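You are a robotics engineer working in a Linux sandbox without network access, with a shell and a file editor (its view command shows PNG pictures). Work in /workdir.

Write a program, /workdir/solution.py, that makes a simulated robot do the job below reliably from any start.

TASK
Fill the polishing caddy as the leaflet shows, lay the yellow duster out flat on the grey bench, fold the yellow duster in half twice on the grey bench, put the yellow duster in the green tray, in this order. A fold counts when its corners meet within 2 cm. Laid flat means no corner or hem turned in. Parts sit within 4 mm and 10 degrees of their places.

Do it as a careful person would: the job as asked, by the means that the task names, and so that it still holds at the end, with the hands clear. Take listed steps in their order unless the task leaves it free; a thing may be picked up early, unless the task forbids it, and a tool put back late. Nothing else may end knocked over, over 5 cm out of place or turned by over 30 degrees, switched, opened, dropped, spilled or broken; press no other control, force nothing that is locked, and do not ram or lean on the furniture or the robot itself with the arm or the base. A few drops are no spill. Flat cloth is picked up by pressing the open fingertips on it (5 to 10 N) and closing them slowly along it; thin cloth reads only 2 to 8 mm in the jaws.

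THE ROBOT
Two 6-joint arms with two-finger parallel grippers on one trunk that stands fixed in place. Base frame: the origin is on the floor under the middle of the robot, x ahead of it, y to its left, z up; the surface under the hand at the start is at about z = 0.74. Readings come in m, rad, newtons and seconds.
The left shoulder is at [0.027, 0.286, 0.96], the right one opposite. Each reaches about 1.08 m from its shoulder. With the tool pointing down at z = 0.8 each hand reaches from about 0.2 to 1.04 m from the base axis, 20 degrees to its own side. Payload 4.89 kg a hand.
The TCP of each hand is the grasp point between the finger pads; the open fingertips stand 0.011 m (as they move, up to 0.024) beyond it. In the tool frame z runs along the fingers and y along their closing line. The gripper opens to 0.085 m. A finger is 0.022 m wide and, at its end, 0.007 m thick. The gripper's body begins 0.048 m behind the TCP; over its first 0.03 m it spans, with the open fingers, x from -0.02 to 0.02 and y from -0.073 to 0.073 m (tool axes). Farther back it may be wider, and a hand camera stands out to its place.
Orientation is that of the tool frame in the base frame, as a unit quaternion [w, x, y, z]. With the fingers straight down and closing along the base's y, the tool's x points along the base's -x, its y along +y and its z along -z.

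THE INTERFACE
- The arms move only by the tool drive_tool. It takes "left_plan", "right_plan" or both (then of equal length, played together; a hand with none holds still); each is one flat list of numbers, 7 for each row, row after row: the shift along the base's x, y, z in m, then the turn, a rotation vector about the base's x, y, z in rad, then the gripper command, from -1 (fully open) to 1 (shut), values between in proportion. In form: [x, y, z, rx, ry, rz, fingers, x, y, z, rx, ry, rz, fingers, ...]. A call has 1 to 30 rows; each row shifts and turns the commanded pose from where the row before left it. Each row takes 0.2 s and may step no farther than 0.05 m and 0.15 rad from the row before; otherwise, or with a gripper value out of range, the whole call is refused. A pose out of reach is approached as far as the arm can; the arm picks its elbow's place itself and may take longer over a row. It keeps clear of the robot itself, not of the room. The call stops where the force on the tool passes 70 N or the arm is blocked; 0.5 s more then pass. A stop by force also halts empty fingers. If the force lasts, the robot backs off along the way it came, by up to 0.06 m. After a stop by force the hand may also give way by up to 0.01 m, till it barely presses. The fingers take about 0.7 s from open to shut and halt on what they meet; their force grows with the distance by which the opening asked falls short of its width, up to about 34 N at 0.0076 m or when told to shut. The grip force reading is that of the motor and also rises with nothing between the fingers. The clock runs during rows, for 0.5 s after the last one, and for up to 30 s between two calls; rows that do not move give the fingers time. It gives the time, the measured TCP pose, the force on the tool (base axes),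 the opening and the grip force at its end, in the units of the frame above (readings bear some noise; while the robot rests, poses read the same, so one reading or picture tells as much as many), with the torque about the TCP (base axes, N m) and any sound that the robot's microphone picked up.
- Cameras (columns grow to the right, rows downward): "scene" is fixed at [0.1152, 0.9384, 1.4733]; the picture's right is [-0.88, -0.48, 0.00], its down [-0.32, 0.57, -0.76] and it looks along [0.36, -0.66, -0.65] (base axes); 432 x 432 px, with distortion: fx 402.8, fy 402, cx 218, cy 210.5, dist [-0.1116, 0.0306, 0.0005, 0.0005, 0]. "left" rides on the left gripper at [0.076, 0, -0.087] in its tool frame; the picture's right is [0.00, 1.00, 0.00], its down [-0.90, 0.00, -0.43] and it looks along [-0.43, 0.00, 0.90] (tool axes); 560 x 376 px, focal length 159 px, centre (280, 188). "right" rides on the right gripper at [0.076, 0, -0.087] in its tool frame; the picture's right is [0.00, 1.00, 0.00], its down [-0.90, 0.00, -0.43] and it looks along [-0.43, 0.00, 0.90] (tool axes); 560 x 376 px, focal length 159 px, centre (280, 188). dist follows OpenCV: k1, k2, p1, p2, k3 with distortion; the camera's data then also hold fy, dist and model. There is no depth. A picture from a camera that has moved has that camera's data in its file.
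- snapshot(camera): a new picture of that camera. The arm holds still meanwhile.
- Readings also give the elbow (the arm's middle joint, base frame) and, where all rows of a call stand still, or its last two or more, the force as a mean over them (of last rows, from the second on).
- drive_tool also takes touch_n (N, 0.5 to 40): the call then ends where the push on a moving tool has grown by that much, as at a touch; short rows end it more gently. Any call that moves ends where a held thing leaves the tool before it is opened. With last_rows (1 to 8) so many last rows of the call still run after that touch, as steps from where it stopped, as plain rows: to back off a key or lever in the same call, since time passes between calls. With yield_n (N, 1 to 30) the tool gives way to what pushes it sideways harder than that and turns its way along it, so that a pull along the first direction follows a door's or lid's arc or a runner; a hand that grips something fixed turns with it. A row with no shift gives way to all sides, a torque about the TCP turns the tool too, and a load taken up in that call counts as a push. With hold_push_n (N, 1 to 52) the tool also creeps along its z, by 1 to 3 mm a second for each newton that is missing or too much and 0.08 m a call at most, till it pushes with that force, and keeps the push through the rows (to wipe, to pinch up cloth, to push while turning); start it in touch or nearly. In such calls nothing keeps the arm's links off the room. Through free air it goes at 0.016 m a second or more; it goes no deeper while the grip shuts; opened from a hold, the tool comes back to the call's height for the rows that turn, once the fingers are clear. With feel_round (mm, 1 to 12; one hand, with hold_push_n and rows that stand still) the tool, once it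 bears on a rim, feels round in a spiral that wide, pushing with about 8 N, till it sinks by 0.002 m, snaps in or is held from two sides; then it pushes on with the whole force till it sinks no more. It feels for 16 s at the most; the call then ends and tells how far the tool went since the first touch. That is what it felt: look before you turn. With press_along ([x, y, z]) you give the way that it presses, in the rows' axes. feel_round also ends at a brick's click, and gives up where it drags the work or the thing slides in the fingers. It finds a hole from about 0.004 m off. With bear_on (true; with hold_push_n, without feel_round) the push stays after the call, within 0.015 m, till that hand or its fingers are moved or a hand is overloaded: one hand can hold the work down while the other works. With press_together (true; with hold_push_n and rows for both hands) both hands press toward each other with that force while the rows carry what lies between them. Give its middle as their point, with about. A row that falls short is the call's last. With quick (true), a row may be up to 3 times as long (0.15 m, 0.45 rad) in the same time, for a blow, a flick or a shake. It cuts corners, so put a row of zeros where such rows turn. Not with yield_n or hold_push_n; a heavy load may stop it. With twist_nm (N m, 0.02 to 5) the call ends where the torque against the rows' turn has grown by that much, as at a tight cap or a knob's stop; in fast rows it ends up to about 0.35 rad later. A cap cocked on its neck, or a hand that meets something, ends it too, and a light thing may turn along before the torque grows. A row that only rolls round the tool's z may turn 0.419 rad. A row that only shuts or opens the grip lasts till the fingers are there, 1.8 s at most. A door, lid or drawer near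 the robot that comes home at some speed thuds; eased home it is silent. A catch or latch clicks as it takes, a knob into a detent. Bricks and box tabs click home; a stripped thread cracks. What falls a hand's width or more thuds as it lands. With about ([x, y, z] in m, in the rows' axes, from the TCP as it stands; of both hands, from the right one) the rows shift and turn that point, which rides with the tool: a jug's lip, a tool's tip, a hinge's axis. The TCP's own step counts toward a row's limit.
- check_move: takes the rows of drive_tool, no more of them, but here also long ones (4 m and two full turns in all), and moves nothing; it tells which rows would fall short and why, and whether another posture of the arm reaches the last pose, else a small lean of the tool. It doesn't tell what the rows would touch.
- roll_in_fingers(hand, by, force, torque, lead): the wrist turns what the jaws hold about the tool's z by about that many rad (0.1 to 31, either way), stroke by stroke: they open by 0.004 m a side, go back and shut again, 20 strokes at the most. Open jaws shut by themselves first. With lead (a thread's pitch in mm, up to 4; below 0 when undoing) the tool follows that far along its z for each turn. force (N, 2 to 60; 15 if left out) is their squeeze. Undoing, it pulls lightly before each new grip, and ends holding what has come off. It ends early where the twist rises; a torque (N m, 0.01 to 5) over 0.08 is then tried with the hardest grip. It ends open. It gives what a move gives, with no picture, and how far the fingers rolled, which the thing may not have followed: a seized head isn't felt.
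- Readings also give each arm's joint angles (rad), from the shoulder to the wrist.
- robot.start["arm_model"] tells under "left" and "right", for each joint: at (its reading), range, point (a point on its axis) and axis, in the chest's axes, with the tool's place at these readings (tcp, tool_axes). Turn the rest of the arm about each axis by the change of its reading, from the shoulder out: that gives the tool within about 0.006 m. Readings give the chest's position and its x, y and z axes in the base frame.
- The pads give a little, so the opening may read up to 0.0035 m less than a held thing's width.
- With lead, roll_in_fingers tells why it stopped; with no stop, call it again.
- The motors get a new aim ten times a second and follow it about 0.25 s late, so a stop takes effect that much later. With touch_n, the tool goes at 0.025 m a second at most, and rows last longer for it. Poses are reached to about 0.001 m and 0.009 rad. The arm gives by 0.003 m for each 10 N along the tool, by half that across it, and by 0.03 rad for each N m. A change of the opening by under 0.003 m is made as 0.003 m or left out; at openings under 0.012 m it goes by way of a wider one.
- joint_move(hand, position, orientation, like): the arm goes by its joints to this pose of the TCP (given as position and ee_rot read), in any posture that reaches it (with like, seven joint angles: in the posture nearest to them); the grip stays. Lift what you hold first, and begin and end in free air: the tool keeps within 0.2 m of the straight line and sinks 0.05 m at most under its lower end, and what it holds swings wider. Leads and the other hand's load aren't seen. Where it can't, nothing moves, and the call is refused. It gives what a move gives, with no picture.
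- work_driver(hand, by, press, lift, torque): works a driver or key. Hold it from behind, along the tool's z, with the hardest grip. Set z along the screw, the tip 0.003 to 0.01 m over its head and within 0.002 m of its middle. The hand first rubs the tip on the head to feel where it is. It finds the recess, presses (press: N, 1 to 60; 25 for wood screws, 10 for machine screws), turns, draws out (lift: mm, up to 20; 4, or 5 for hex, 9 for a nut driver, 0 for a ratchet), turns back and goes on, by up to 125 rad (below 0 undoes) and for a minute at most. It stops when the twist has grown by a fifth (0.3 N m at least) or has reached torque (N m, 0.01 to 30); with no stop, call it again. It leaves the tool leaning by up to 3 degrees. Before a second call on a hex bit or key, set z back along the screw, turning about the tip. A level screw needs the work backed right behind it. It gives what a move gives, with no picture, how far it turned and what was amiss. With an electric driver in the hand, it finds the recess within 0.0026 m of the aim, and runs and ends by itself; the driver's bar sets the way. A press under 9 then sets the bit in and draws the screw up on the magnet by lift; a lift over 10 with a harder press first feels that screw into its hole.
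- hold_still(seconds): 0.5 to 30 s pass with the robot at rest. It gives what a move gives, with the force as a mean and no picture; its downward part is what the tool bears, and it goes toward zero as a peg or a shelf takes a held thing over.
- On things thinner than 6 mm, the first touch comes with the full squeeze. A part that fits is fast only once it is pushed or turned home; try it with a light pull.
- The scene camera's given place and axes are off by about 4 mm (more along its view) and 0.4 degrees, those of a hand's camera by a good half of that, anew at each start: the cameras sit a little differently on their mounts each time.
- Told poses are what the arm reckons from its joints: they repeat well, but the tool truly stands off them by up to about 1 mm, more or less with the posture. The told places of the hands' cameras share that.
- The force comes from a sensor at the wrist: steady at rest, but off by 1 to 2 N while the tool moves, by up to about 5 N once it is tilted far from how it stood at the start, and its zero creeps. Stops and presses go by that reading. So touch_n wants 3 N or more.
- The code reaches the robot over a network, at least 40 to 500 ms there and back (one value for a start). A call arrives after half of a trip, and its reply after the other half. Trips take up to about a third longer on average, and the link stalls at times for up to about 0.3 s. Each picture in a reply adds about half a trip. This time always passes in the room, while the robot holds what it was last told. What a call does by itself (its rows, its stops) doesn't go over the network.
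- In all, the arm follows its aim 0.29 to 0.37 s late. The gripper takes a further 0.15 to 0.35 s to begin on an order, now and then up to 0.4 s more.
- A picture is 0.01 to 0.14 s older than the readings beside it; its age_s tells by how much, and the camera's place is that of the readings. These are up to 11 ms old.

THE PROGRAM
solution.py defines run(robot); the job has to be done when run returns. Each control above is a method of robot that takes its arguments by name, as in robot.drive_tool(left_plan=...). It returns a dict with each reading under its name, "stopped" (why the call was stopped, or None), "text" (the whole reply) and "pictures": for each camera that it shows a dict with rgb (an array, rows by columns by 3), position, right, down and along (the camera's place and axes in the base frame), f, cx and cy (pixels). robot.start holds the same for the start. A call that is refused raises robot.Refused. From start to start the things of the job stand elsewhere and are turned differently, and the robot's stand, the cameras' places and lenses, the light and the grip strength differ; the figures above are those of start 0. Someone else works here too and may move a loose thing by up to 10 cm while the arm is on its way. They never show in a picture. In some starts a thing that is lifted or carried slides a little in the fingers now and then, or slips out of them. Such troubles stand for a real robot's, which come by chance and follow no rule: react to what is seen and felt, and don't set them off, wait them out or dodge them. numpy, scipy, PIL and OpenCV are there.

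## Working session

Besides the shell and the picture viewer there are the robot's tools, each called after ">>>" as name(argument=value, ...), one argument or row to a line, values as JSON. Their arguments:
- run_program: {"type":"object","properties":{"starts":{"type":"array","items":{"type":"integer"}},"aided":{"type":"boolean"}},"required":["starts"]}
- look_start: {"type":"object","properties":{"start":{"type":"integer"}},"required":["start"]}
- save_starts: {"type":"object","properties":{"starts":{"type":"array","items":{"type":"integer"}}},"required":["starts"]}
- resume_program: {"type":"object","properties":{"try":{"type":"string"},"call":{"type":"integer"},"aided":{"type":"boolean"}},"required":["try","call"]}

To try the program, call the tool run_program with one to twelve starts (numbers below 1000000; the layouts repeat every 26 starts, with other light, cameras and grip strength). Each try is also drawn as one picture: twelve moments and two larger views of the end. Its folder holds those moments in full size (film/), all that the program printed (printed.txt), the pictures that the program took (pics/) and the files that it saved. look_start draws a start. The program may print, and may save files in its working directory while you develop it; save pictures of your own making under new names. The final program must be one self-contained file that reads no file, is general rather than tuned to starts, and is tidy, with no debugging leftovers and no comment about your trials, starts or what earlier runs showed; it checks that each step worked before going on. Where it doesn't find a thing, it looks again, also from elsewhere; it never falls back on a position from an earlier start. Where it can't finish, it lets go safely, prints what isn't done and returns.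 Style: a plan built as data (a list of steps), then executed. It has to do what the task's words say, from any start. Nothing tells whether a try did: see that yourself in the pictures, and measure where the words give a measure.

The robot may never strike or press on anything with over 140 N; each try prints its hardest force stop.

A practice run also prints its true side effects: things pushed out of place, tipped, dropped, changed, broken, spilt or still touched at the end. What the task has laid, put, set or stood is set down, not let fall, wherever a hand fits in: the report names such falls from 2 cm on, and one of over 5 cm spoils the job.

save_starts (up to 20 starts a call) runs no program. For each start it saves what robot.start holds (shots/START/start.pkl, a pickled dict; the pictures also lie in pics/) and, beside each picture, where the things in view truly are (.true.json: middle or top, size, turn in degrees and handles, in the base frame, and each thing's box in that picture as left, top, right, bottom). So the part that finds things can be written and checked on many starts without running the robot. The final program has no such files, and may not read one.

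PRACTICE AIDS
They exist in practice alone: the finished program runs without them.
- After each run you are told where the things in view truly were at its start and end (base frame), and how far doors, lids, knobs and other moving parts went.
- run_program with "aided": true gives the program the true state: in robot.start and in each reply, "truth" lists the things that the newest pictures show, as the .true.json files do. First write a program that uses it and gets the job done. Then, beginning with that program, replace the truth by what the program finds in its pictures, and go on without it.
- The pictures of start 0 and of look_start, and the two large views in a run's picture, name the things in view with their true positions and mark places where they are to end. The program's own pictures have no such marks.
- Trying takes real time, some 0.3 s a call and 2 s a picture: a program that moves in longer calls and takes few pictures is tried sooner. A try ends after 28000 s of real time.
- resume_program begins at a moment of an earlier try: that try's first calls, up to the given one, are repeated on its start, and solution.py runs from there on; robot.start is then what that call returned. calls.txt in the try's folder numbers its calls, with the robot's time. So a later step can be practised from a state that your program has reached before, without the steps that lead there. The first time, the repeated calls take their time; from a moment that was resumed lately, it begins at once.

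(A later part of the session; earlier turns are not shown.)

View /workdir/view/a.png

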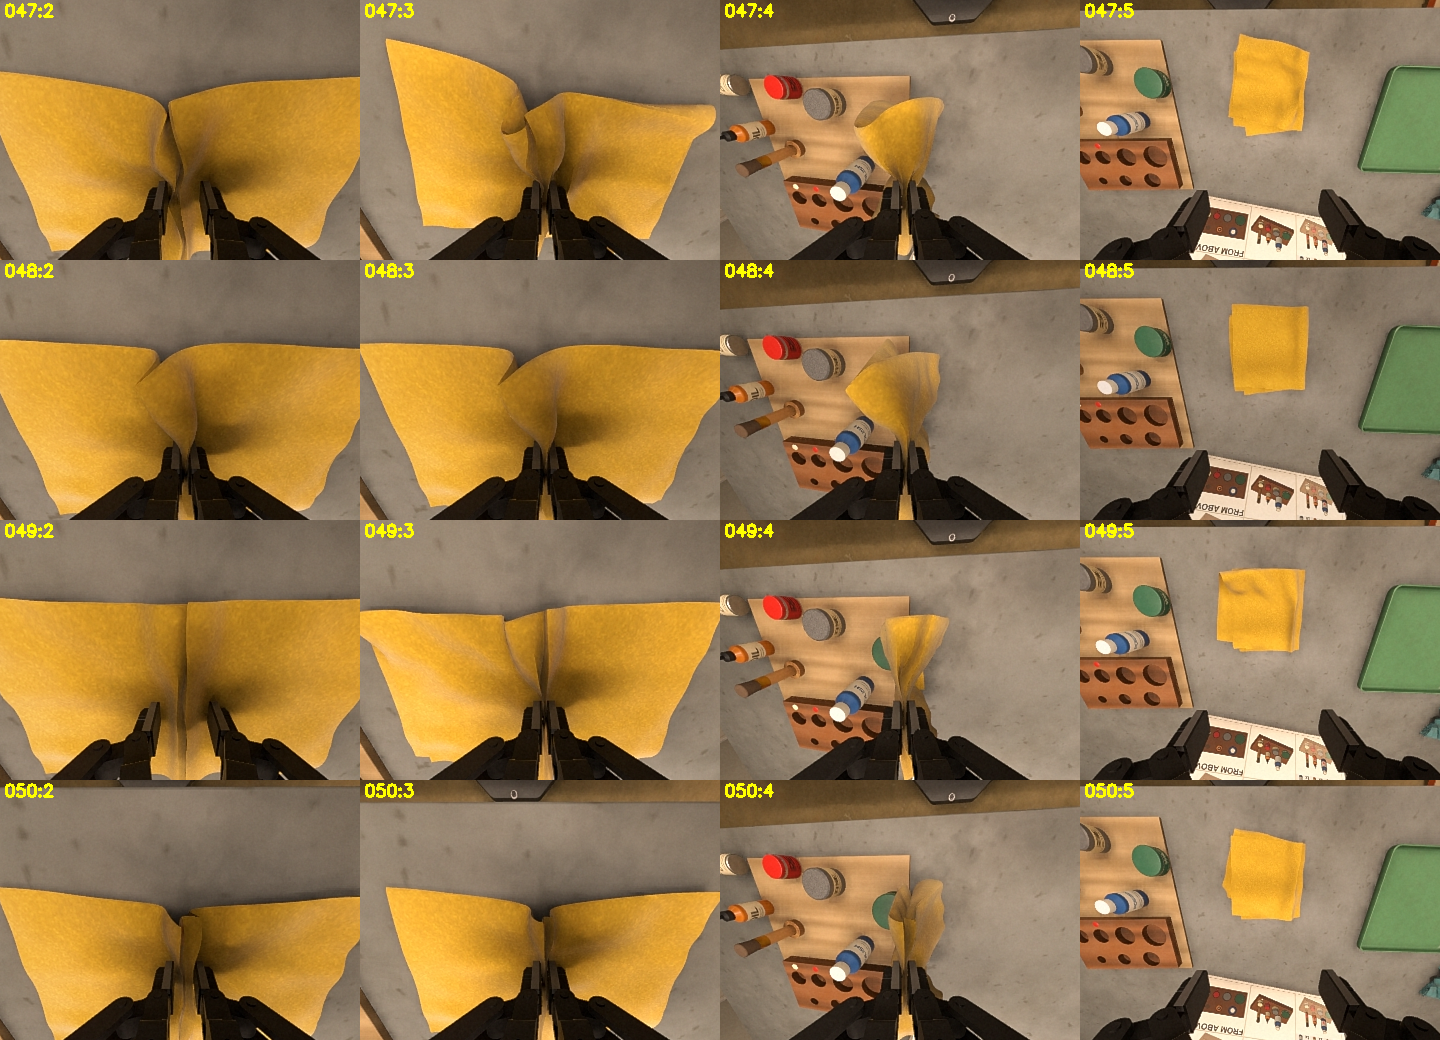

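```bash
cd /workdir; ls; ls src dev runs | head -150; wc -l src/*.py; cat dev/mk.sh
```

```text
dev
pics
runs
shots
solution.py
src
start0
view
dev:
base.py
cad0.py
cl0.py
cl1.py
cl2.py
col1.py
colstat.py
crops.py
devlog.py
dims.py
exp10.py
exp11.py
exp12.py
exp13.py
exp14.py
exp15.py
exp16.py
exp17.py
exp18.py
exp19.py
exp2.py
exp20.py
exp21.py
exp3.py
exp4.py
exp5.py
exp6.py
exp7.py
exp8.py
exp9.py
gf.py
hang.py
ins1.py
lg.sh
mk.sh
mont.py
p3_old.py
pinches.py
rect.py
run_caddy.py
run_cloth.py
side.py
stats1.py
story.py
summ.py
summ2.py
t3.py
t_cal.py
t_find.py
t_find2.py
t_flat.py
t_held.py
t_sign.py
v35.py
v36.py
v37.py
v38.py

runs:
003_start7
004_start7
005_start0
006_start1
006_start11
006_start24
006_start7
007_start1
007_start11
007_start24
008_start0
008_start1
008_start11
008_start19
008_start25
008_start7
009_start0
009_start1
009_start11
009_start13
009_start2
009_start24
009_start7
009_start8
010_start1
011_start1
012_start1
013_start1
014_start1
015_start1
016_start1
017_start1
018_start1
019_start1
020_start1
021_start1
022_start1
023_start1
024_start12
024_start17
024_start2
024_start22
024_start23
024_start3
024_start5
024_start6
025_start0
025_start7
026_start17
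026_start22
026_start5
026_start6
027_start12
027_start2
027_start3
027_start4
027_start5
027_start8
028_start1
029_start1
030_start0
030_start10
030_start11
030_start17
030_start18
030_start25
031_start0
031_start10
031_start11
031_start17
031_start18
031_start24
032_start1
033_start1
034_start1
035_start1
036_start1
037_start1
038_start1
039_start1
040_start1
041_start0
041_start1
041_start10
041_start11
041_start14
041_start16
041_start7
041_start9
042_start1
  319 src/p0_core.py
  251 src/p1_sight.py
  289 src/p2_caddy.py
  409 src/p3_duster.py
   22 src/p4_plan.py
 1290 total
#!/bin/bash
cd /workdir; cat src/p0_core.py src/p1_sight.py src/p2_caddy.py $(ls src/p3_*.py 2>/dev/null) dev/devlog.py dev/cl2.py dev/$1.py > solution.py && python -c "import solution"
```

```bash
cd /workdir; cat src/p0_core.py
```

```text
"""Fills the polishing caddy, then lays the duster flat, folds it twice and puts it in the tray."""
import collections
import copy
import functools
import itertools
import math

import cv2
import numpy as np
from scipy import ndimage, optimize
from scipy.spatial.transform import Rotation

DOWN = np.array([[-1.0, 0, 0], [0, 1, 0], [0, 0, -1]])
UP = np.array([0.0, 0, 1])
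FULL_GAP = 0.085
HANDS = ("left", "right")
CAMERA = np.array([0.076, 0, -0.087])
SHOULDERS = {"left": np.array([0.06, 0.42]), "right": np.array([0.06, -0.42])}
CLEAR_ROWS = 203

BENCH_Z = 0.74
BOARD_Z = 0.749
CADDY_Z = 0.773
POCKET_Z = 0.755
BOARD_SIZE = (0.33, 0.28)
CADDY_SIZE = (0.128, 0.232)

# Each paint is one or more boxes of log(red / green), log(green / blue) and log(brightness), the bench being zero.
PAINTS = {
    "bench": [(-0.03, 0.04, -0.02, 0.05, -0.35, 0.2)],
    "board": [(0.1, 0.25, 0.13, 0.36, -0.15, 0.7)],
    "caddy": [(0.27, 0.65, 0.12, 0.6, -1.6, 0.55)],
    "floor": [(0.05, 0.25, 0.25, 0.7, -1.0, 0.0)],
    "duster": [(0.08, 0.3, 0.5, 2.0, -0.9, 0.9)],
    "duster in shade": [(0.1, 0.42, 0.6, 2.0, -2.2, 0.9)],
    "green": [(-0.7, -0.1, 0.03, 0.45, -1.4, 0.5)],
    "steel": [(-0.02, 0.04, -0.06, 0.0, -0.8, 0.35), (0.0, 0.18, -0.03, 0.25, -0.9, -0.35)],
    "paper": [(0.04, 0.12, 0.14, 0.35, 0.1, 0.7), (0.1, 0.24, 0.22, 0.45, -0.6, 0.1)],
    "cream": [(-0.02, 0.08, 0.0, 0.16, 0.5, 1.2), (0.05, 0.2, 0.1, 0.35, -0.3, 0.5)],
    "red": [(0.65, 2.0, -0.05, 0.3, -0.7, 0.9), (0.3, 0.7, -0.05, 0.08, 0.3, 0.9)],
    "metal": [(-0.03, 0.2, -0.03, 0.25, -1.2, 0.0), (-0.03, 0.06, -0.03, 0.06, 0.0, 1.2)],
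    "handle": [(0.3, 0.42, 0.45, 0.65, -0.4, 0.6)],
    "brass": [(0.3, 0.5, 0.8, 2.0, -0.7, 0.5)],
    "bristle": [(0.15, 0.24, 0.11, 0.22, -0.4, 0.05), (0.12, 0.3, 0.12, 0.32, -1.0, -0.4)],
    "orange": [(0.38, 0.75, 0.55, 1.8, -0.4, 0.9)],
    "black": [(-0.05, 0.25, -0.05, 0.2, -2.5, -0.4), (-0.03, 0.1, -0.05, 0.06, -0.4, 0.1)],
    "blue": [(-0.8, -0.1, -0.7, -0.17, -1.3, 0.7)],
    "white": [(-0.06, 0.06, -0.1, 0.1, 0.4, 1.2), (0.0, 0.22, 0.0, 0.36, -0.5, 0.4)],
}


class Trouble(Exception):
    """A step cannot be finished."""


def unit(v):
    v = np.asarray(v, float)
    return v / max(np.linalg.norm(v), 1e-12)


def turn(axis, angle):
    return Rotation.from_rotvec(unit(axis) * angle).as_matrix()


def at(xy, z):
    return np.array([xy[0], xy[1], z], float)


def heading(angle):
    return np.stack([np.cos(angle), np.sin(angle)], -1)


def bearing(v):
    return math.atan2(v[1], v[0])


def wrap(angle, period=2 * math.pi):
    return (angle + period / 2) % period - period / 2


def upright_to(axis):
    """The shortest turn that takes the vertical to this axis."""
    return turn(np.cross(UP, axis) + [1e-9, 0, 0], math.acos(np.clip(axis[2], -1, 1)))


def tool(yaw=0.0, pitch=0.0):
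    """Fingers down, turned by yaw; a positive pitch swings the fingertips away from the camera's side."""
    return turn(UP, yaw) @ turn([0, 1, 0], -pitch) @ DOWN


def yaw_of(axes):
    return wrap(bearing(axes[:, 1]) - math.pi / 2)


def tip_reach(gap):
    """How far the fingertips stand beyond the TCP at this opening."""
    sine = min(gap, FULL_GAP) / 2 / 0.0573 - 0.093
    return 0.011 + 0.0573 * (math.sqrt(1 - sine * sine) - 0.761)


def between(axes, goal, shares):
    """The turns that take the hand these shares of the way to new axes, never swinging round by the back."""
    swing = yaw_of(goal) - yaw_of(axes)
    tilt = Rotation.from_matrix(turn(UP, -swing) @ goal @ axes.T).as_rotvec()
    return Rotation.from_rotvec(np.outer(shares, UP * swing)) * Rotation.from_rotvec(np.outer(shares, tilt))


def hand_boxes(gap):
    """The hand as boxes in its own axes: the two far corners of each."""
    spans = [(-0.011, 0.011, gap / 2 + 0.013, -0.025, tip_reach(gap)), (-0.015, 0.015, gap / 2 + 0.033, -0.06, -0.024),
             (-0.02, 0.02, 0.072, -0.095, -0.06), (-0.057, 0.04, 0.04, -0.25, -0.08), (0.04, 0.1, 0.025, -0.13, -0.082)]
    return np.array([[(back, -side, high), (front, side, low)] for back, front, side, high, low in spans])


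def clearance(place, axes, boxes, points):
    """How near boxes that ride with the hand come to any of the points; negative where they would strike one."""
    local = ((points - place) @ axes)[:, None]
    beyond = np.maximum(boxes[:, 0] - local, local - boxes[:, 1])
    return (np.linalg.norm(beyond.clip(0), axis=-1) + beyond.max(-1).clip(None, 0)).min()


def lowest(place, axes, boxes):
    return place[2] + (boxes * axes[2]).min(1).sum(1).min()


class Grid:
    """A map of a part of the bench: rows run along x, columns along y."""

    def __init__(self, low, high, cell):
        self.low, self.cell = np.array(low, float), cell
        self.shape = tuple(int(round(n)) + 1 for n in (np.array(high) - self.low) / cell)
        self.xy = self.low + np.moveaxis(np.indices(self.shape), 0, -1) * cell

    def points(self, z):
        return np.dstack([self.xy, np.full(self.shape, z)])

    def place(self, row_column):
        return self.low + np.asarray(row_column) * self.cell

    def index(self, xy):
        return (np.asarray(xy)[..., :2] - self.low) / self.cell


class Box:
    """A level rectangle."""

    def __init__(self, centre, yaw, size):
        self.centre, self.yaw, self.size = np.array(centre[:2], float), yaw, np.array(size, float)
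        self.axes = np.array([heading(yaw), heading(yaw + math.pi / 2)])

    def place(self, local):
        return self.centre + np.asarray(local) @ self.axes

    def local(self, points):
        return (np.asarray(points)[..., :2] - self.centre) @ self.axes.T

    def outside(self, points):
        """How far the points lie beyond the edge; negative within."""
        return (np.abs(self.local(points)) - self.size / 2).max(-1)

    def corners(self):
        return self.place(np.array([[1, 1], [-1, 1], [-1, -1], [1, -1]]) * self.size / 2)


class View:
    """One picture of a hand's camera."""

    def __init__(self, data):
        self.rgb = np.asarray(data["rgb"])
        self.place = np.array(data["position"], float)
        self.axes = np.array([data["right"], data["down"], data["along"]], float)
        self.focal = float(data["f"])
        self.centre = np.array([data["cx"], data["cy"]], float) - 0.5
        self.pixels = np.dstack(np.indices(self.rgb.shape[:2])[::-1])
        self.colour = self.rgb.astype(np.float32) / self.grey().astype(np.float32)
        red, green, blue = np.moveaxis(np.log(self.colour + 0.03), 2, 0)
        self.tone = np.dstack([red - green, green - blue, np.maximum(np.maximum(red, green), blue)])
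        self.matches, self.behind = {}, None

    def remounted(self, mount):
        """The same picture with the camera shifted and turned in its own axes."""
        view = copy.copy(self)
        view.place = self.place + mount[:3] @ self.axes
        view.axes = Rotation.from_rotvec(mount[3:]).as_matrix() @ self.axes
        return view

    def grey(self):
        """The colour of the bench in this picture."""
        x = self.on_plane(self.pixels[:CLEAR_ROWS:3, ::3], BENCH_Z)[..., 0]
        seen = self.rgb[:CLEAR_ROWS:3, ::3].astype(float)
        on_bench = (x > 0.45) & (x < 0.9)
        seen = seen[on_bench] if on_bench.sum() > 300 else seen.reshape(-1, 3)
        grey = np.array([140.0, 138, 132])
        for reach in (0.25, 0.15, 0.08):
            ratio = seen / grey
            near = (np.ptp(ratio, axis=1) < reach * ratio.max(1)) & (ratio.max(1) > 0.4) & (seen.max(1) < 235)
            if near.sum() > 10:
                grey = np.median(seen[near], axis=0)
        return grey

    def match(self, paint):
        """How well each pixel fits a paint, from 0 to 1."""
        if paint not in self.matches:
            fits = []
            for box in np.array(PAINTS[paint], np.float32):
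                miss = np.maximum(box[::2] - self.tone, self.tone - box[1::2]).clip(0) / np.float32([0.04, 0.04, 0.12])
                fits.append(np.exp(-0.5 * (miss ** 2).sum(-1)))
            self.matches[paint] = np.max(fits, axis=0)
        return self.matches[paint]

    def project(self, points):
        q = (np.asarray(points, float) - self.place) @ self.axes.T
        return q[..., :2] / np.maximum(q[..., 2:], 1e-4) * self.focal + self.centre

    def rays(self, pixels):
        n = (np.asarray(pixels, float) - self.centre) / self.focal
        return np.concatenate([n, np.ones_like(n[..., :1])], -1) @ self.axes

    def on_plane(self, pixels, z):
        d = self.rays(pixels)
        return self.place + d * ((z - self.place[2]) / np.minimum(d[..., 2:], -1e-6))

    def sample(self, image, points):
        """The image at a two-dimensional array of points; zero where they are out of sight."""
        px = self.project(points).astype(np.float32)
        return cv2.remap(image, px[..., 0], px[..., 1], cv2.INTER_LINEAR)


class Arms:
    """Moves the hands along paths of poses and keeps the newest readings."""

    def __init__(self, robot):
        self.robot = robot
        self.state = robot.start
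        self.asked = {h: 0.0 if self.gap(h) < 0.012 else self.gap(h) for h in HANDS}
        self.mount = {h: np.zeros(6) for h in HANDS}

    def place(self, hand):
        return np.array(self.state[hand + "_position"], float)

    def axes(self, hand):
        w, x, y, z = self.state[hand + "_ee_rot"]
        return Rotation.from_quat([x, y, z, w]).as_matrix()

    def gap(self, hand):
        return self.state[hand + "_finger_gap"]

    def force(self, hand):
        return np.array(self.state[hand + "_wrist_force"], float)

    def look(self, camera):
        return View(self.robot.snapshot(camera=camera)["pictures"][camera]).remounted(self.mount[camera])

    def rows(self, paths, step=0.048, spin=0.14):
        """Rows that take each hand through its waypoints (place, axes, opening; None keeps it), in step."""
        now = {h: (self.place(h), self.axes(h), self.asked[h]) for h in paths}
        rows = {h: [] for h in paths}
        for waypoints in zip(*paths.values()):
            then = {h: [old if new is None else new for old, new in zip(now[h], (*waypoint, None, None))]
                    for h, waypoint in zip(paths, waypoints)}
            shifts = {h: np.subtract(then[h][0], now[h][0]) for h in paths}
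            n = max(1, *(math.ceil(max(np.linalg.norm(shifts[h]) / step,
                                       between(now[h][1], then[h][1], [0.01]).magnitude()[0] * 100 / spin)) for h in paths))
            for h in paths:
                turned = between(now[h][1], then[h][1], np.linspace(0, 1, n + 1))
                grip = float(np.clip(1 - 2 * then[h][2] / FULL_GAP, -1, 1))
                rows[h] += [[*(shifts[h] / n).tolist(), *r, grip] for r in (turned[1:] * turned[:-1].inv()).as_rotvec().tolist()]
            now = then
        return rows

    def reaches(self, paths):
        rows = self.rows(paths, step=0.25, spin=0.6)
        try:
            reply = self.robot.check_move(**{h + "_plan": sum(r, []) for h, r in rows.items()})
        except self.robot.Refused:
            return False
        return "short" not in reply["text"]

    def follow(self, paths, step=0.048, spin=0.14, **options):
        """Drives the paths; False where the robot stopped on the way."""
        rows = self.rows(paths, step, spin)
        for first in range(0, len(next(iter(rows.values()))), 30):
            part = {h: r[first:first + 30] for h, r in rows.items()}
            self.state = self.robot.drive_tool(**{h + "_plan": sum(r, []) for h, r in part.items()}, **options)
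            for h, r in part.items():
                self.asked[h] = (1 - r[-1][6]) * FULL_GAP / 2
            if self.state["stopped"]:
                return False
        return True

    def go(self, hand, *waypoints, **options):
        return self.follow({hand: waypoints}, **options)

    def travel(self, paths, **options):
        """Drives the paths through free air, and has to arrive."""
        if not self.follow(paths, **options):
            raise Trouble(self.state["stopped"])
        for h, path in paths.items():
            places = [waypoint[0] for waypoint in path if waypoint[0] is not None]
            if places and np.linalg.norm(self.place(h) - places[-1]) > 0.012:
                raise Trouble(f"the {h} hand fell short of its aim")

    def move(self, hand, *waypoints, **options):
        self.travel({hand: waypoints}, **options)

    def open(self, *hands, gap):
        for _ in range(3):
            if self.follow({h: [(None, None, gap), (None,)] for h in hands}):
                return

    def rise(self, hand, z):
        if self.place(hand)[2] < z - 0.005:
            self.go(hand, (at(self.place(hand), z),))

    def look_down_on(self, hand, xy, z, yaw=0.0, gap=None):
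        """A picture with the camera straight over a spot, and the TCP at this height."""
        axes = tool(yaw)
        self.move(hand, (at(xy[:2] - (axes @ CAMERA)[:2], z), axes, gap))
        return self.look(hand)
```

```bash
cd /workdir; sed -n 1,480p src/p3_duster.py
```

```text
SIDE = 0.318
CLOTH_Z = 0.742
SHUT_Z = 0.766
TRAY_SIDE = 0.23
TRAY_Z = 0.762
LEFTWARD = {"left": 1, "right": -1}
AHEAD, LEFT = np.eye(2)


def closing_along(way, usual=-0.95):
    """Fingers down and closing along a level direction, turned as near to the usual yaw as that allows."""
    return tool(usual + wrap(bearing(way) - math.pi / 2 - usual, math.pi))


def leaning(axes, way, lean):
    """The same axes with the wrist leaning toward a level direction."""
    return turn(np.cross(UP, at(way, 0)), lean) @ axes


class Outline:
    """The duster as seen from above: its edge, a point every millimetre, and the rectangle round it."""

    def __init__(self, grid, mask):
        contour = max(cv2.findContours(mask, cv2.RETR_EXTERNAL, cv2.CHAIN_APPROX_NONE)[0], key=cv2.contourArea)
        edge = ndimage.gaussian_filter1d(grid.place(contour[:, 0, ::-1]), 1.5, axis=0, mode="wrap")
        run = np.r_[0, np.linalg.norm(np.diff(edge, axis=0), axis=1).cumsum()]
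        self.edge = np.array([np.interp(np.arange(0, run[-1], 0.001), run, values) for values in edge.T]).T
        self.share = cv2.contourArea(contour) * grid.cell ** 2 / SIDE ** 2
        inside = ndimage.distance_transform_edt(cv2.drawContours(np.zeros_like(mask), [contour], 0, 1, -1))
        self.core = grid.place(np.unravel_index(inside.argmax(), inside.shape))
        centre, size, degrees = cv2.minAreaRect(np.float32(self.edge * 1000))
        yaw = wrap(math.radians(degrees), math.pi / 2)
        swapped = round((math.radians(degrees) - yaw) / (math.pi / 2)) % 2
        self.box = Box(np.array(centre) / 1000, yaw, np.array(size[::-1] if swapped else size) / 1000)

    def tip(self, way, reach=40):
        """The point that stands out most in a direction, and the two directions in which the edge leaves it."""
        index = np.argmax(self.edge @ way)
        arms = [unit(self.edge[(index + step) % len(self.edge)] - self.edge[index]) for step in (-reach, reach)]
        return self.edge[index], *sorted(arms, key=lambda arm: arm @ way)

    def far_hem(self):
        """The far corners, if the duster lies well open with a straight hem between them."""
        hem = {h: self.tip(AHEAD + LEFT * LEFTWARD[h])[0] for h in HANDS}
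        chord = hem["left"] - hem["right"]
        bulge = ((self.edge - hem["left"]) @ heading(bearing(chord) - math.pi / 2)).max()
        if self.share > 0.57 and 0.24 < np.linalg.norm(chord) < 0.34 and unit(chord)[1] > 0.88 and bulge < 0.022:
            return hem

    def fits(self, size, short, long, blunt):
        """Whether it is a rectangle of this size, within the given slack for its sides and its corners."""
        gaps = np.linalg.norm(self.edge - self.box.corners()[:, None], axis=-1).min(1)
        excess = self.box.size - size
        return bool(np.all((excess > -np.array(short)) & (excess < long)) and gaps.max() < blunt)


class DusterWork:
    """Lays the duster flat between the board and the tray, folds it and puts it in the tray."""

    def __init__(self, arms, layout):
        self.arms, self.layout = arms, layout
        self.origin = self.tray_home = None

    def spot(self, ahead, left):
        """A place on the bench, from the middle of the working space's front edge."""
        return self.origin + (ahead, left)

    def stand_by(self, hand):
        self.arms.rise(hand, 0.95)
        self.arms.move(hand, (at(self.spot(0.05, 0.4 * LEFTWARD[hand]), 1.0), DOWN, FULL_GAP))

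    def find_tray(self):
        """The rim of the tray."""
        arms = self.arms
        arms.rise("left", 0.95)
        for aside in (0.6, 0.75, 0.45):
            spot = self.layout.board.centre + (-0.02, aside)
            for z, reach, yaws in ((1.05, 0.35, np.arange(-45, 45, 3.0)), (1.0, 0.2, np.arange(-45, 45, 0.75))):
                view = arms.look_down_on("left", spot, z, gap=FULL_GAP)
                grid = Grid(spot - reach, spot + reach, reach / 180)
                green = view.sample(view.match("green"), grid.points(TRAY_Z))
                tray, fit = find_box(grid, green, (TRAY_SIDE, TRAY_SIDE), np.radians(yaws))
                spot = tray.centre
                if fit < 0.25:
                    break
            else:
                return tray
        raise Trouble("the tray was not found")

    def slide_tray(self, tray, goal):
        """Slides the tray over the bench by its near wall."""
        arms = self.arms
        wall = (0.0015 - TRAY_SIDE / 2, 0)
        z = TRAY_Z - 0.011 + tip_reach(0)
        arms.move("left", (at(tray.place(wall), 0.9), tool(tray.yaw - math.pi / 2), 0.022), (at(tray.place(wall), z + 0.02),))
        arms.go("left", (at(tray.place(wall), z),), touch_n=4)
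        arms.go("left", (None, None, 0.0), (None,))
        held = arms.gap("left") > 0.0008 and arms.place("left")[2] < z + 0.004
        if held:
            steps = [Box(tray.centre + share * (goal.centre - tray.centre), tray.yaw + share * (goal.yaw - tray.yaw), tray.size)
                     for share in (0.25, 0.5, 0.75, 1)]
            arms.go("left", *[(at(box.place(wall), z), tool(box.yaw - math.pi / 2)) for box in steps], step=0.02, spin=0.08)
        arms.open("left", gap=0.022)
        arms.rise("left", 0.95)
        return held

    def find_space(self):
        """Finds the bench's front edge beside the board, where the working space begins."""
        corners = self.layout.board.corners()
        spot = np.array([corners[:, 0].min(), corners[:, 1].max() + 0.185])
        view = self.arms.look_down_on("left", spot, 1.0, gap=FULL_GAP)
        grid = Grid(spot - (0.14, 0.17), spot + (0.1, 0.17), 0.001)
        beyond = view.sample(view.match("floor") - view.match("bench"), grid.points(BENCH_Z)).mean(1).cumsum()
        if beyond.max() < 5:
            raise Trouble("the bench's edge was not found")
        self.origin = np.array([grid.xy[beyond.argmax(), 0, 0], spot[1]])

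    def make_room(self):
        """Slides the tray aside where the working space is too narrow for the flat duster."""
        self.arms.rise("right", 0.95)
        self.arms.move("right", (PARKED["right"], DOWN, FULL_GAP))
        self.find_space()
        for _ in range(5):
            tray = self.find_tray()
            if tray.corners()[:, 1].min() > self.origin[1] + 0.195:
                return
            if self.slide_tray(tray, Box(self.spot(0.15, 0.24 + TRAY_SIDE / 2), 0, tray.size)):
                self.tray_home = self.tray_home or tray
        raise Trouble("there is no room for the duster")

    def return_tray(self):
        for _ in range(5):
            if self.tray_home is None:
                return
            tray = self.find_tray()
            if np.linalg.norm(tray.corners() - self.tray_home.corners(), axis=1).max() < 0.015:
                self.tray_home = None
            else:
                self.slide_tray(tray, self.tray_home)
        raise Trouble("the tray is not back in its place")

    def outline_in(self, view, low, high):
        grid = Grid(np.maximum(low, self.spot(0.002, -9)), high, 0.001)
        mask = np.uint8(view.sample(view.match("duster"), grid.points(CLOTH_Z)) > 0.5)
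        return Outline(grid, mask) if mask.sum() > 2000 else None

    def outline(self, hand="left", places=((0.135, 0, 1.03), (0.17, 0.3, 1.1), (0.17, -0.2, 1.1))):
        """The duster from above, looked for from each place in turn."""
        self.arms.rise(hand, 0.95)
        for ahead, left, z in places:
            view = self.arms.look_down_on(hand, self.spot(ahead, left), z, gap=FULL_GAP)
            shape = self.outline_in(view, self.spot(0, left - 0.42), self.spot(ahead + 0.24, left + 0.42))
            if shape:
                return shape
        raise Trouble("the duster was not found")

    def pinch(self, spots, gap):
        """Presses the open fingertips on the cloth and shuts them along it; spots hold a place and axes for each hand."""
        arms = self.arms
        arms.travel({h: [(at(xy, 0.88), axes, gap), (at(xy, 0.756 + tip_reach(gap)),)] for h, (xy, axes) in spots.items()})
        arms.follow({h: [(at(xy, BENCH_Z + 0.005),)] for h, (xy, _) in spots.items()}, touch_n=4)
        closing = [(None, None, opening) for opening in np.linspace(gap, 0, math.ceil(gap / 0.015) + 1)]
        arms.follow({h: [(None,), (None,), *closing, (None,)] for h in spots}, hold_push_n=7)
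        return self.tighten(*spots)

    def tighten(self, *hands):
        """Lifts the shut fingers a little; those that halted on the loose cloth with little force are shut anew."""
        arms = self.arms
        eased = {h: 0.004 * (arms.state[h + "_grasp_force"] < 16) for h in hands}
        arms.follow({h: [(arms.place(h) + 0.003 * UP,), (arms.place(h) + 0.005 * UP, None, eased[h]),
                         (arms.place(h) + 0.003 * UP, None, 0.0), (None,), (None,), (arms.place(h) + 0.014 * UP,), (None,)]
                     for h in hands})
        return self.holds(*hands)

    def holds(self, *hands):
        return all(self.arms.asked[h] == 0 and self.arms.gap(h) > 0.0012 for h in hands)

    def carry(self, paths):
        self.arms.travel(paths, step=0.03)
        if not self.holds(*paths):
            raise Trouble("the duster slipped out of the fingers")

    def release(self, *hands, gap=0.04):
        """Opens the fingers and draws them straight back."""
        arms = self.arms
        arms.open(*hands, gap=gap)
        back = {h: arms.place(h) - 0.04 * arms.axes(h)[:, 2] for h in hands}
        arms.follow({h: [(back[h],), (at(back[h], 0.9), tool(yaw_of(arms.axes(h))))] for h in hands}, step=0.03)

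    def let_go(self):
        """Lays the duster down well within the bench if a hand still has it, and raises both hands."""
        arms = self.arms
        holding = [h for h in HANDS if self.holds(h)]
        for hand in HANDS:
            if hand not in holding:
                arms.open(hand, gap=0.04)
                self.stand_by(hand)
        if holding:
            middle = np.mean([arms.place(h)[:2] for h in holding], axis=0)
            spots = ((middle, 0.98), (self.spot(0.22, 0), 1.05), (self.spot(0.2, 0), 0.9), (self.spot(0.13, 0), 0.79))
            arms.follow({h: [(at(arms.place(h)[:2] - middle + xy, z),) for xy, z in spots] for h in holding}, step=0.03)
            self.release(*holding)
        for hand in holding[::-1]:
            self.stand_by(hand)

    def hanging_length(self, yaw):
        """Turns the left hand, and gives how far the duster then seems to hang from it in the right hand's picture."""
        self.carry({"left": [(None, tool(yaw))] + [(None,)] * 3})
        view = self.arms.look("right")
        aside, depth = np.meshgrid(np.arange(-0.14, 0.14, 0.002), np.arange(0.1, 0.5, 0.002))
        points = self.arms.place("left") + np.dstack([aside, 0 * aside, -depth])
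        yellow = view.sample(view.match("duster in shade"), points) > 0.8
        labels, count = ndimage.label(yellow)
        if not count:
            raise Trouble("the duster does not hang from the hand")
        return depth[labels == np.bincount(labels[yellow]).argmax()].max() - tip_reach(0)

    def trail(self):
        """Draws the duster out to the left from the left hand, its lowest corner turned to the rear so that it lies free."""
        arms, start = self.arms, self.spot(0.15, -0.1)
        self.carry({"left": [(at(arms.place("left"), 1.05),), (at(start, 1.24),)]})
        arms.move("right", (at(start, 1.02) + (-0.06, -0.3, 0), tool(math.pi / 2, 1.1)))
        seeming, yaw = max((self.hanging_length(yaw), yaw) for yaw in np.linspace(-2.5, 2.5, 5))
        length = seeming - 0.02
        run = np.clip(length - 0.05, 0.05, 0.2)
        profile = ((0, 0.06), (0, 0.025), (0, 0.025), (0.1, -0.03), (0.1 + run, -0.03 - 0.9 * run))
        self.carry({"left": [(at(start + LEFT * left, SHUT_Z + length + rise), tool(yaw)) for left, rise in profile]})
        return length

    def take_tip(self, hand, way=None):
        """Pinches the corner that trails farthest in a direction, or else the one that stands out most."""
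        other = self.arms.place("left" if hand == "right" else "right")[:2]
        for gap, inset in ((0.04, 0.006), (0.05, 0.012), (0.065, 0.016)):
            shape = self.outline(hand, [(0.135, -0.14, 0.98)]) if hand == "right" else self.outline()
            if way is None:
                inland = shape.edge[shape.edge[:, 0] > self.origin[0] + 0.03]
                way = unit(max([shape.core + 0.001 * AHEAD, *inland] - shape.core, key=np.linalg.norm))
            tip, along, across = shape.tip(way)
            inward = unit(across - along * (across @ along))
            width = (gap / 2 + inset) * math.tan(min(math.acos(np.clip(along @ across, -1, 1)), 1.3))
            spot = tip + along * (gap / 2 + inset) + inward * min(0.008 + inset, width / 2)
            if np.linalg.norm(spot - other) < 0.16:
                raise Trouble("the corner lies too near the other hand")
            if self.pinch({hand: (spot, closing_along(along, -0.95 * LEFTWARD[hand]))}, gap):
                return
            self.release(hand)
        raise Trouble("the corner could not be pinched")

    def spread(self, end, depth=None):
        """Lifts the duster in both hands, draws it taut and lays it on the bench toward the robot."""
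        arms = self.arms
        yaws = {h: math.pi / 2 * (1 if h == "right" and yaw_of(arms.axes(h)) > -0.8 else -1) for h in HANDS}

        def abreast(span, *steps):
            return {h: [(at(self.spot(ahead, 0) + heading(angle) * LEFTWARD[h] * span / 2, z),
                         leaning(leaning(tool(yaws[h]), LEFT * LEFTWARD[h], 0.2), -AHEAD, 1.3 * max(ahead, 0)))
                        for ahead, z, angle in steps] for h in HANDS}

        apart, level = arms.place("left") - arms.place("right"), math.pi / 2
        self.carry(abreast(np.linalg.norm(apart) - 0.008, (0.16, 0.93, bearing(apart)),
                           (0.18, 1.0, (bearing(apart) + level) / 2), (0.2, 1.09, level)))
        arms.follow(abreast(0.43, (0.2, 1.09, level)), touch_n=3.5)
        span = np.linalg.norm(arms.place("left") - arms.place("right")) - 0.008
        top = SHUT_Z + 0.015 + (depth or min(0.305, SIDE ** 2 / (span + 0.05) - 0.01))
        profile = ((0.2, 1.09), (0.31, 1.09), (0.31, top), (0.31, top), (0.21, top - 0.055),
                   (end, max(0.775, top - 0.265 + end)), (end, 0.775))
        self.carry(abreast(span, *((ahead, z, level) for ahead, z in profile)))
        return span

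    def uncover_hem(self):
        """Passes the duster from corner to corner until it lies with a whole hem free."""
        self.take_tip("left")
        for _ in range(4):
            if self.trail() < 0.25:
                self.release("left")
                self.stand_by("right")
                self.take_tip("left", -LEFT)
                continue
            self.take_tip("right", -LEFT)
            for _ in range(3):
                self.spread(0.035)
                self.release("left")
                if self.outline().far_hem():
                    self.release("right")
                    self.stand_by("right")
                    return
                self.take_tip("left", AHEAD)
            self.release("right")
            self.stand_by("right")
        raise Trouble("no hem came free")

    def hem_spots(self, hem, inward, sideways):
        """A spot inside each corner of the far hem, and the direction from that hem into the cloth."""
        along = unit(hem["left"] - hem["right"])
        into = np.array([-along[1], along[0]])
        return {h: hem[h] + into * inward - along * LEFTWARD[h] * sideways for h in HANDS}, into

    def shake_out(self, hem):
        """Lays the duster down by its far corners, which then unfold over the bench's edge, and wipes it back up."""
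        arms = self.arms
        spots, into = self.hem_spots(hem, 0.028, 0.014)
        if not self.pinch({h: (spots[h], closing_along(into, -math.pi / 2)) for h in HANDS}, 0.045):
            raise Trouble("the corners could not be pinched")
        self.spread(-0.03, SIDE - 0.048)
        self.release(*HANDS, gap=0.045)
        self.stand_by("right")
        hem = self.outline().far_hem()
        if hem:
            spots, _ = self.hem_spots(hem, 0.022, 0.03)
            span = np.linalg.norm(spots["left"] - spots["right"])
            arms.travel({h: [(at(spots[h], 0.88), DOWN, 0.03), (at(spots[h], 0.772),)] for h in HANDS})
            arms.follow({h: [(at(spots[h], 0.755),)] for h in HANDS}, touch_n=3)
            ends = {h: at(self.spot(SIDE - 0.01, LEFTWARD[h] * span / 2), arms.place(h)[2]) for h in HANDS}
            arms.follow({h: [(None,), (None,), (ends[h],)] for h in HANDS}, step=0.015, hold_push_n=4)
            self.release(*HANDS, gap=0.03)
            self.stand_by("right")

    def is_flat(self, shape):
        """Whether the duster shows as a whole square, and each corner from close above as a sharp one."""
        if not shape.fits(SIDE, 0.01, 0.012, 0.016):
            return False
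        for corner in shape.box.corners():
            view = self.arms.look_down_on("left", corner, 0.88, -math.pi / 2)
            near = self.outline_in(view, corner - 0.07, corner + 0.07)
            if not near or np.dot(*near.tip(corner - shape.box.centre, 15)[1:]) < -0.4:
                return False
        return True

    def lay_flat(self):
        for _ in range(12):
            try:
                shape = self.outline()
                if self.is_flat(shape):
                    return
                if shape.far_hem():
                    self.shake_out(shape.far_hem())
                else:
                    self.uncover_hem()
            except Trouble as trouble:
                print(f"duster: {trouble}; trying again")
                self.let_go()
        raise Trouble("the duster does not lie flat")

    def fold(self, spots, across, gap, starts, way):
        """Pinches a ridge, lifts it till both halves hang together, and draws them down on the bench at a low slope."""
        axes = closing_along(across)
        if not self.pinch({h: (xy, axes) for h, xy in spots.items()}, gap):
            raise Trouble("the duster could not be pinched")
        touch = CLOTH_Z + SIDE / 2 + 0.02 - 0.27 * gap
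        hover = (0, touch + 0.018, 0.2)
        profile = [hover] * 4 + [(0.05, touch - 0.024, 0.2), (0.12, touch - 0.034, 0.3), (0.22, 0.785, 0.6), (0.245, 0.773, 0.6)]
        self.carry({h: [(at(xy, 0.86),), (at((xy + starts[h]) / 2, touch + 0.02),)]
                    + [(at(starts[h] + way * run, z), leaning(closing_along(way), way, lean)) for run, z, lean in profile]
                    for h, xy in spots.items()})
        self.release(*spots, gap=0.022)
        self.stand_by("right")
        return self.outline()

    def fold_once(self):
        box = self.outline().box
        half = box.size[1] / 2 - 0.014
        spots = {h: box.place((0, LEFTWARD[h] * half)) for h in HANDS}
        starts = {h: self.spot(0.305, LEFTWARD[h] * (half - 0.002)) for h in HANDS}
        if not self.fold(spots, box.axes[0], 0.045, starts, -AHEAD).fits((SIDE / 2, SIDE), 0.008, (0.009, 0.012), 0.014):
            raise Trouble("the first fold is not even")

    def fold_again(self):
        box = self.outline().box
        spots, starts = {"left": box.place((0.005, -0.0015))}, {"left": self.spot(0.14, -0.165)}
        if not self.fold(spots, box.axes[1], FULL_GAP, starts, LEFT).fits(SIDE / 2, 0.008, 0.011, 0.014):
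            raise Trouble("the second fold is not even")

    def scoop(self, box, lean, gap=0.045):
        """Slides the lower finger of the leaning left hand under the last fold, and grips that."""
        arms, way = self.arms, box.axes[1]
        axes = leaning(closing_along(way), way, lean)
        toe = axes[:, 2] * tip_reach(gap) - axes[:, 1] * np.sign(axes[2, 1]) * (gap / 2 + 0.007)
        before, under = (box.place((0.005, box.size[1] / 2 + beyond)) for beyond in (0.012, -0.016))
        arms.move("left", (at(before, 0.85) - toe, axes, gap), (at(before, BENCH_Z + 0.01) - toe,))
        arms.go("left", (at(before, BENCH_Z - 0.01) - toe,), touch_n=3)
        arms.go("left", (at(under - toe[:2], arms.place("left")[2] + 0.0005),), step=0.012)
        arms.go("left", (None, None, 0.0), (None,))
        return self.tighten("left")

    def put_in_tray(self):
        """Draws the folded duster over the rim into the tray, so low that its layers stay on each other."""
        arms, lean = self.arms, 0.6
        for _ in range(3):
            tray = self.find_tray()
            if self.scoop(self.outline().box, lean):
                break
            self.release("left")
        else:
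            raise Trouble("the folded duster could not be gripped")
        axes = leaning(closing_along(tray.axes[1]), tray.axes[1], lean)
        profile = ((-0.115, 0.825), (-0.02, 0.81), (0.04, 0.785), (0.073, 0.777))
        self.carry({"left": [(at(arms.place("left"), 0.81),)] + [(at(tray.place((0.008, run)), z), axes) for run, z in profile]})
        self.release("left", gap=0.022)
        self.check_tray()

    def check_tray(self):
        tray = self.find_tray()
        shape = self.outline_in(self.arms.look("left"), tray.centre - 0.25, tray.centre + 0.25)
        if not shape or tray.outside(shape.edge).max() > 0:
            raise Trouble("the duster is not in the tray")
        if not shape.fits(SIDE / 2, 0.008, 0.019, 0.02):
            raise Trouble("the duster has not stayed folded")
```

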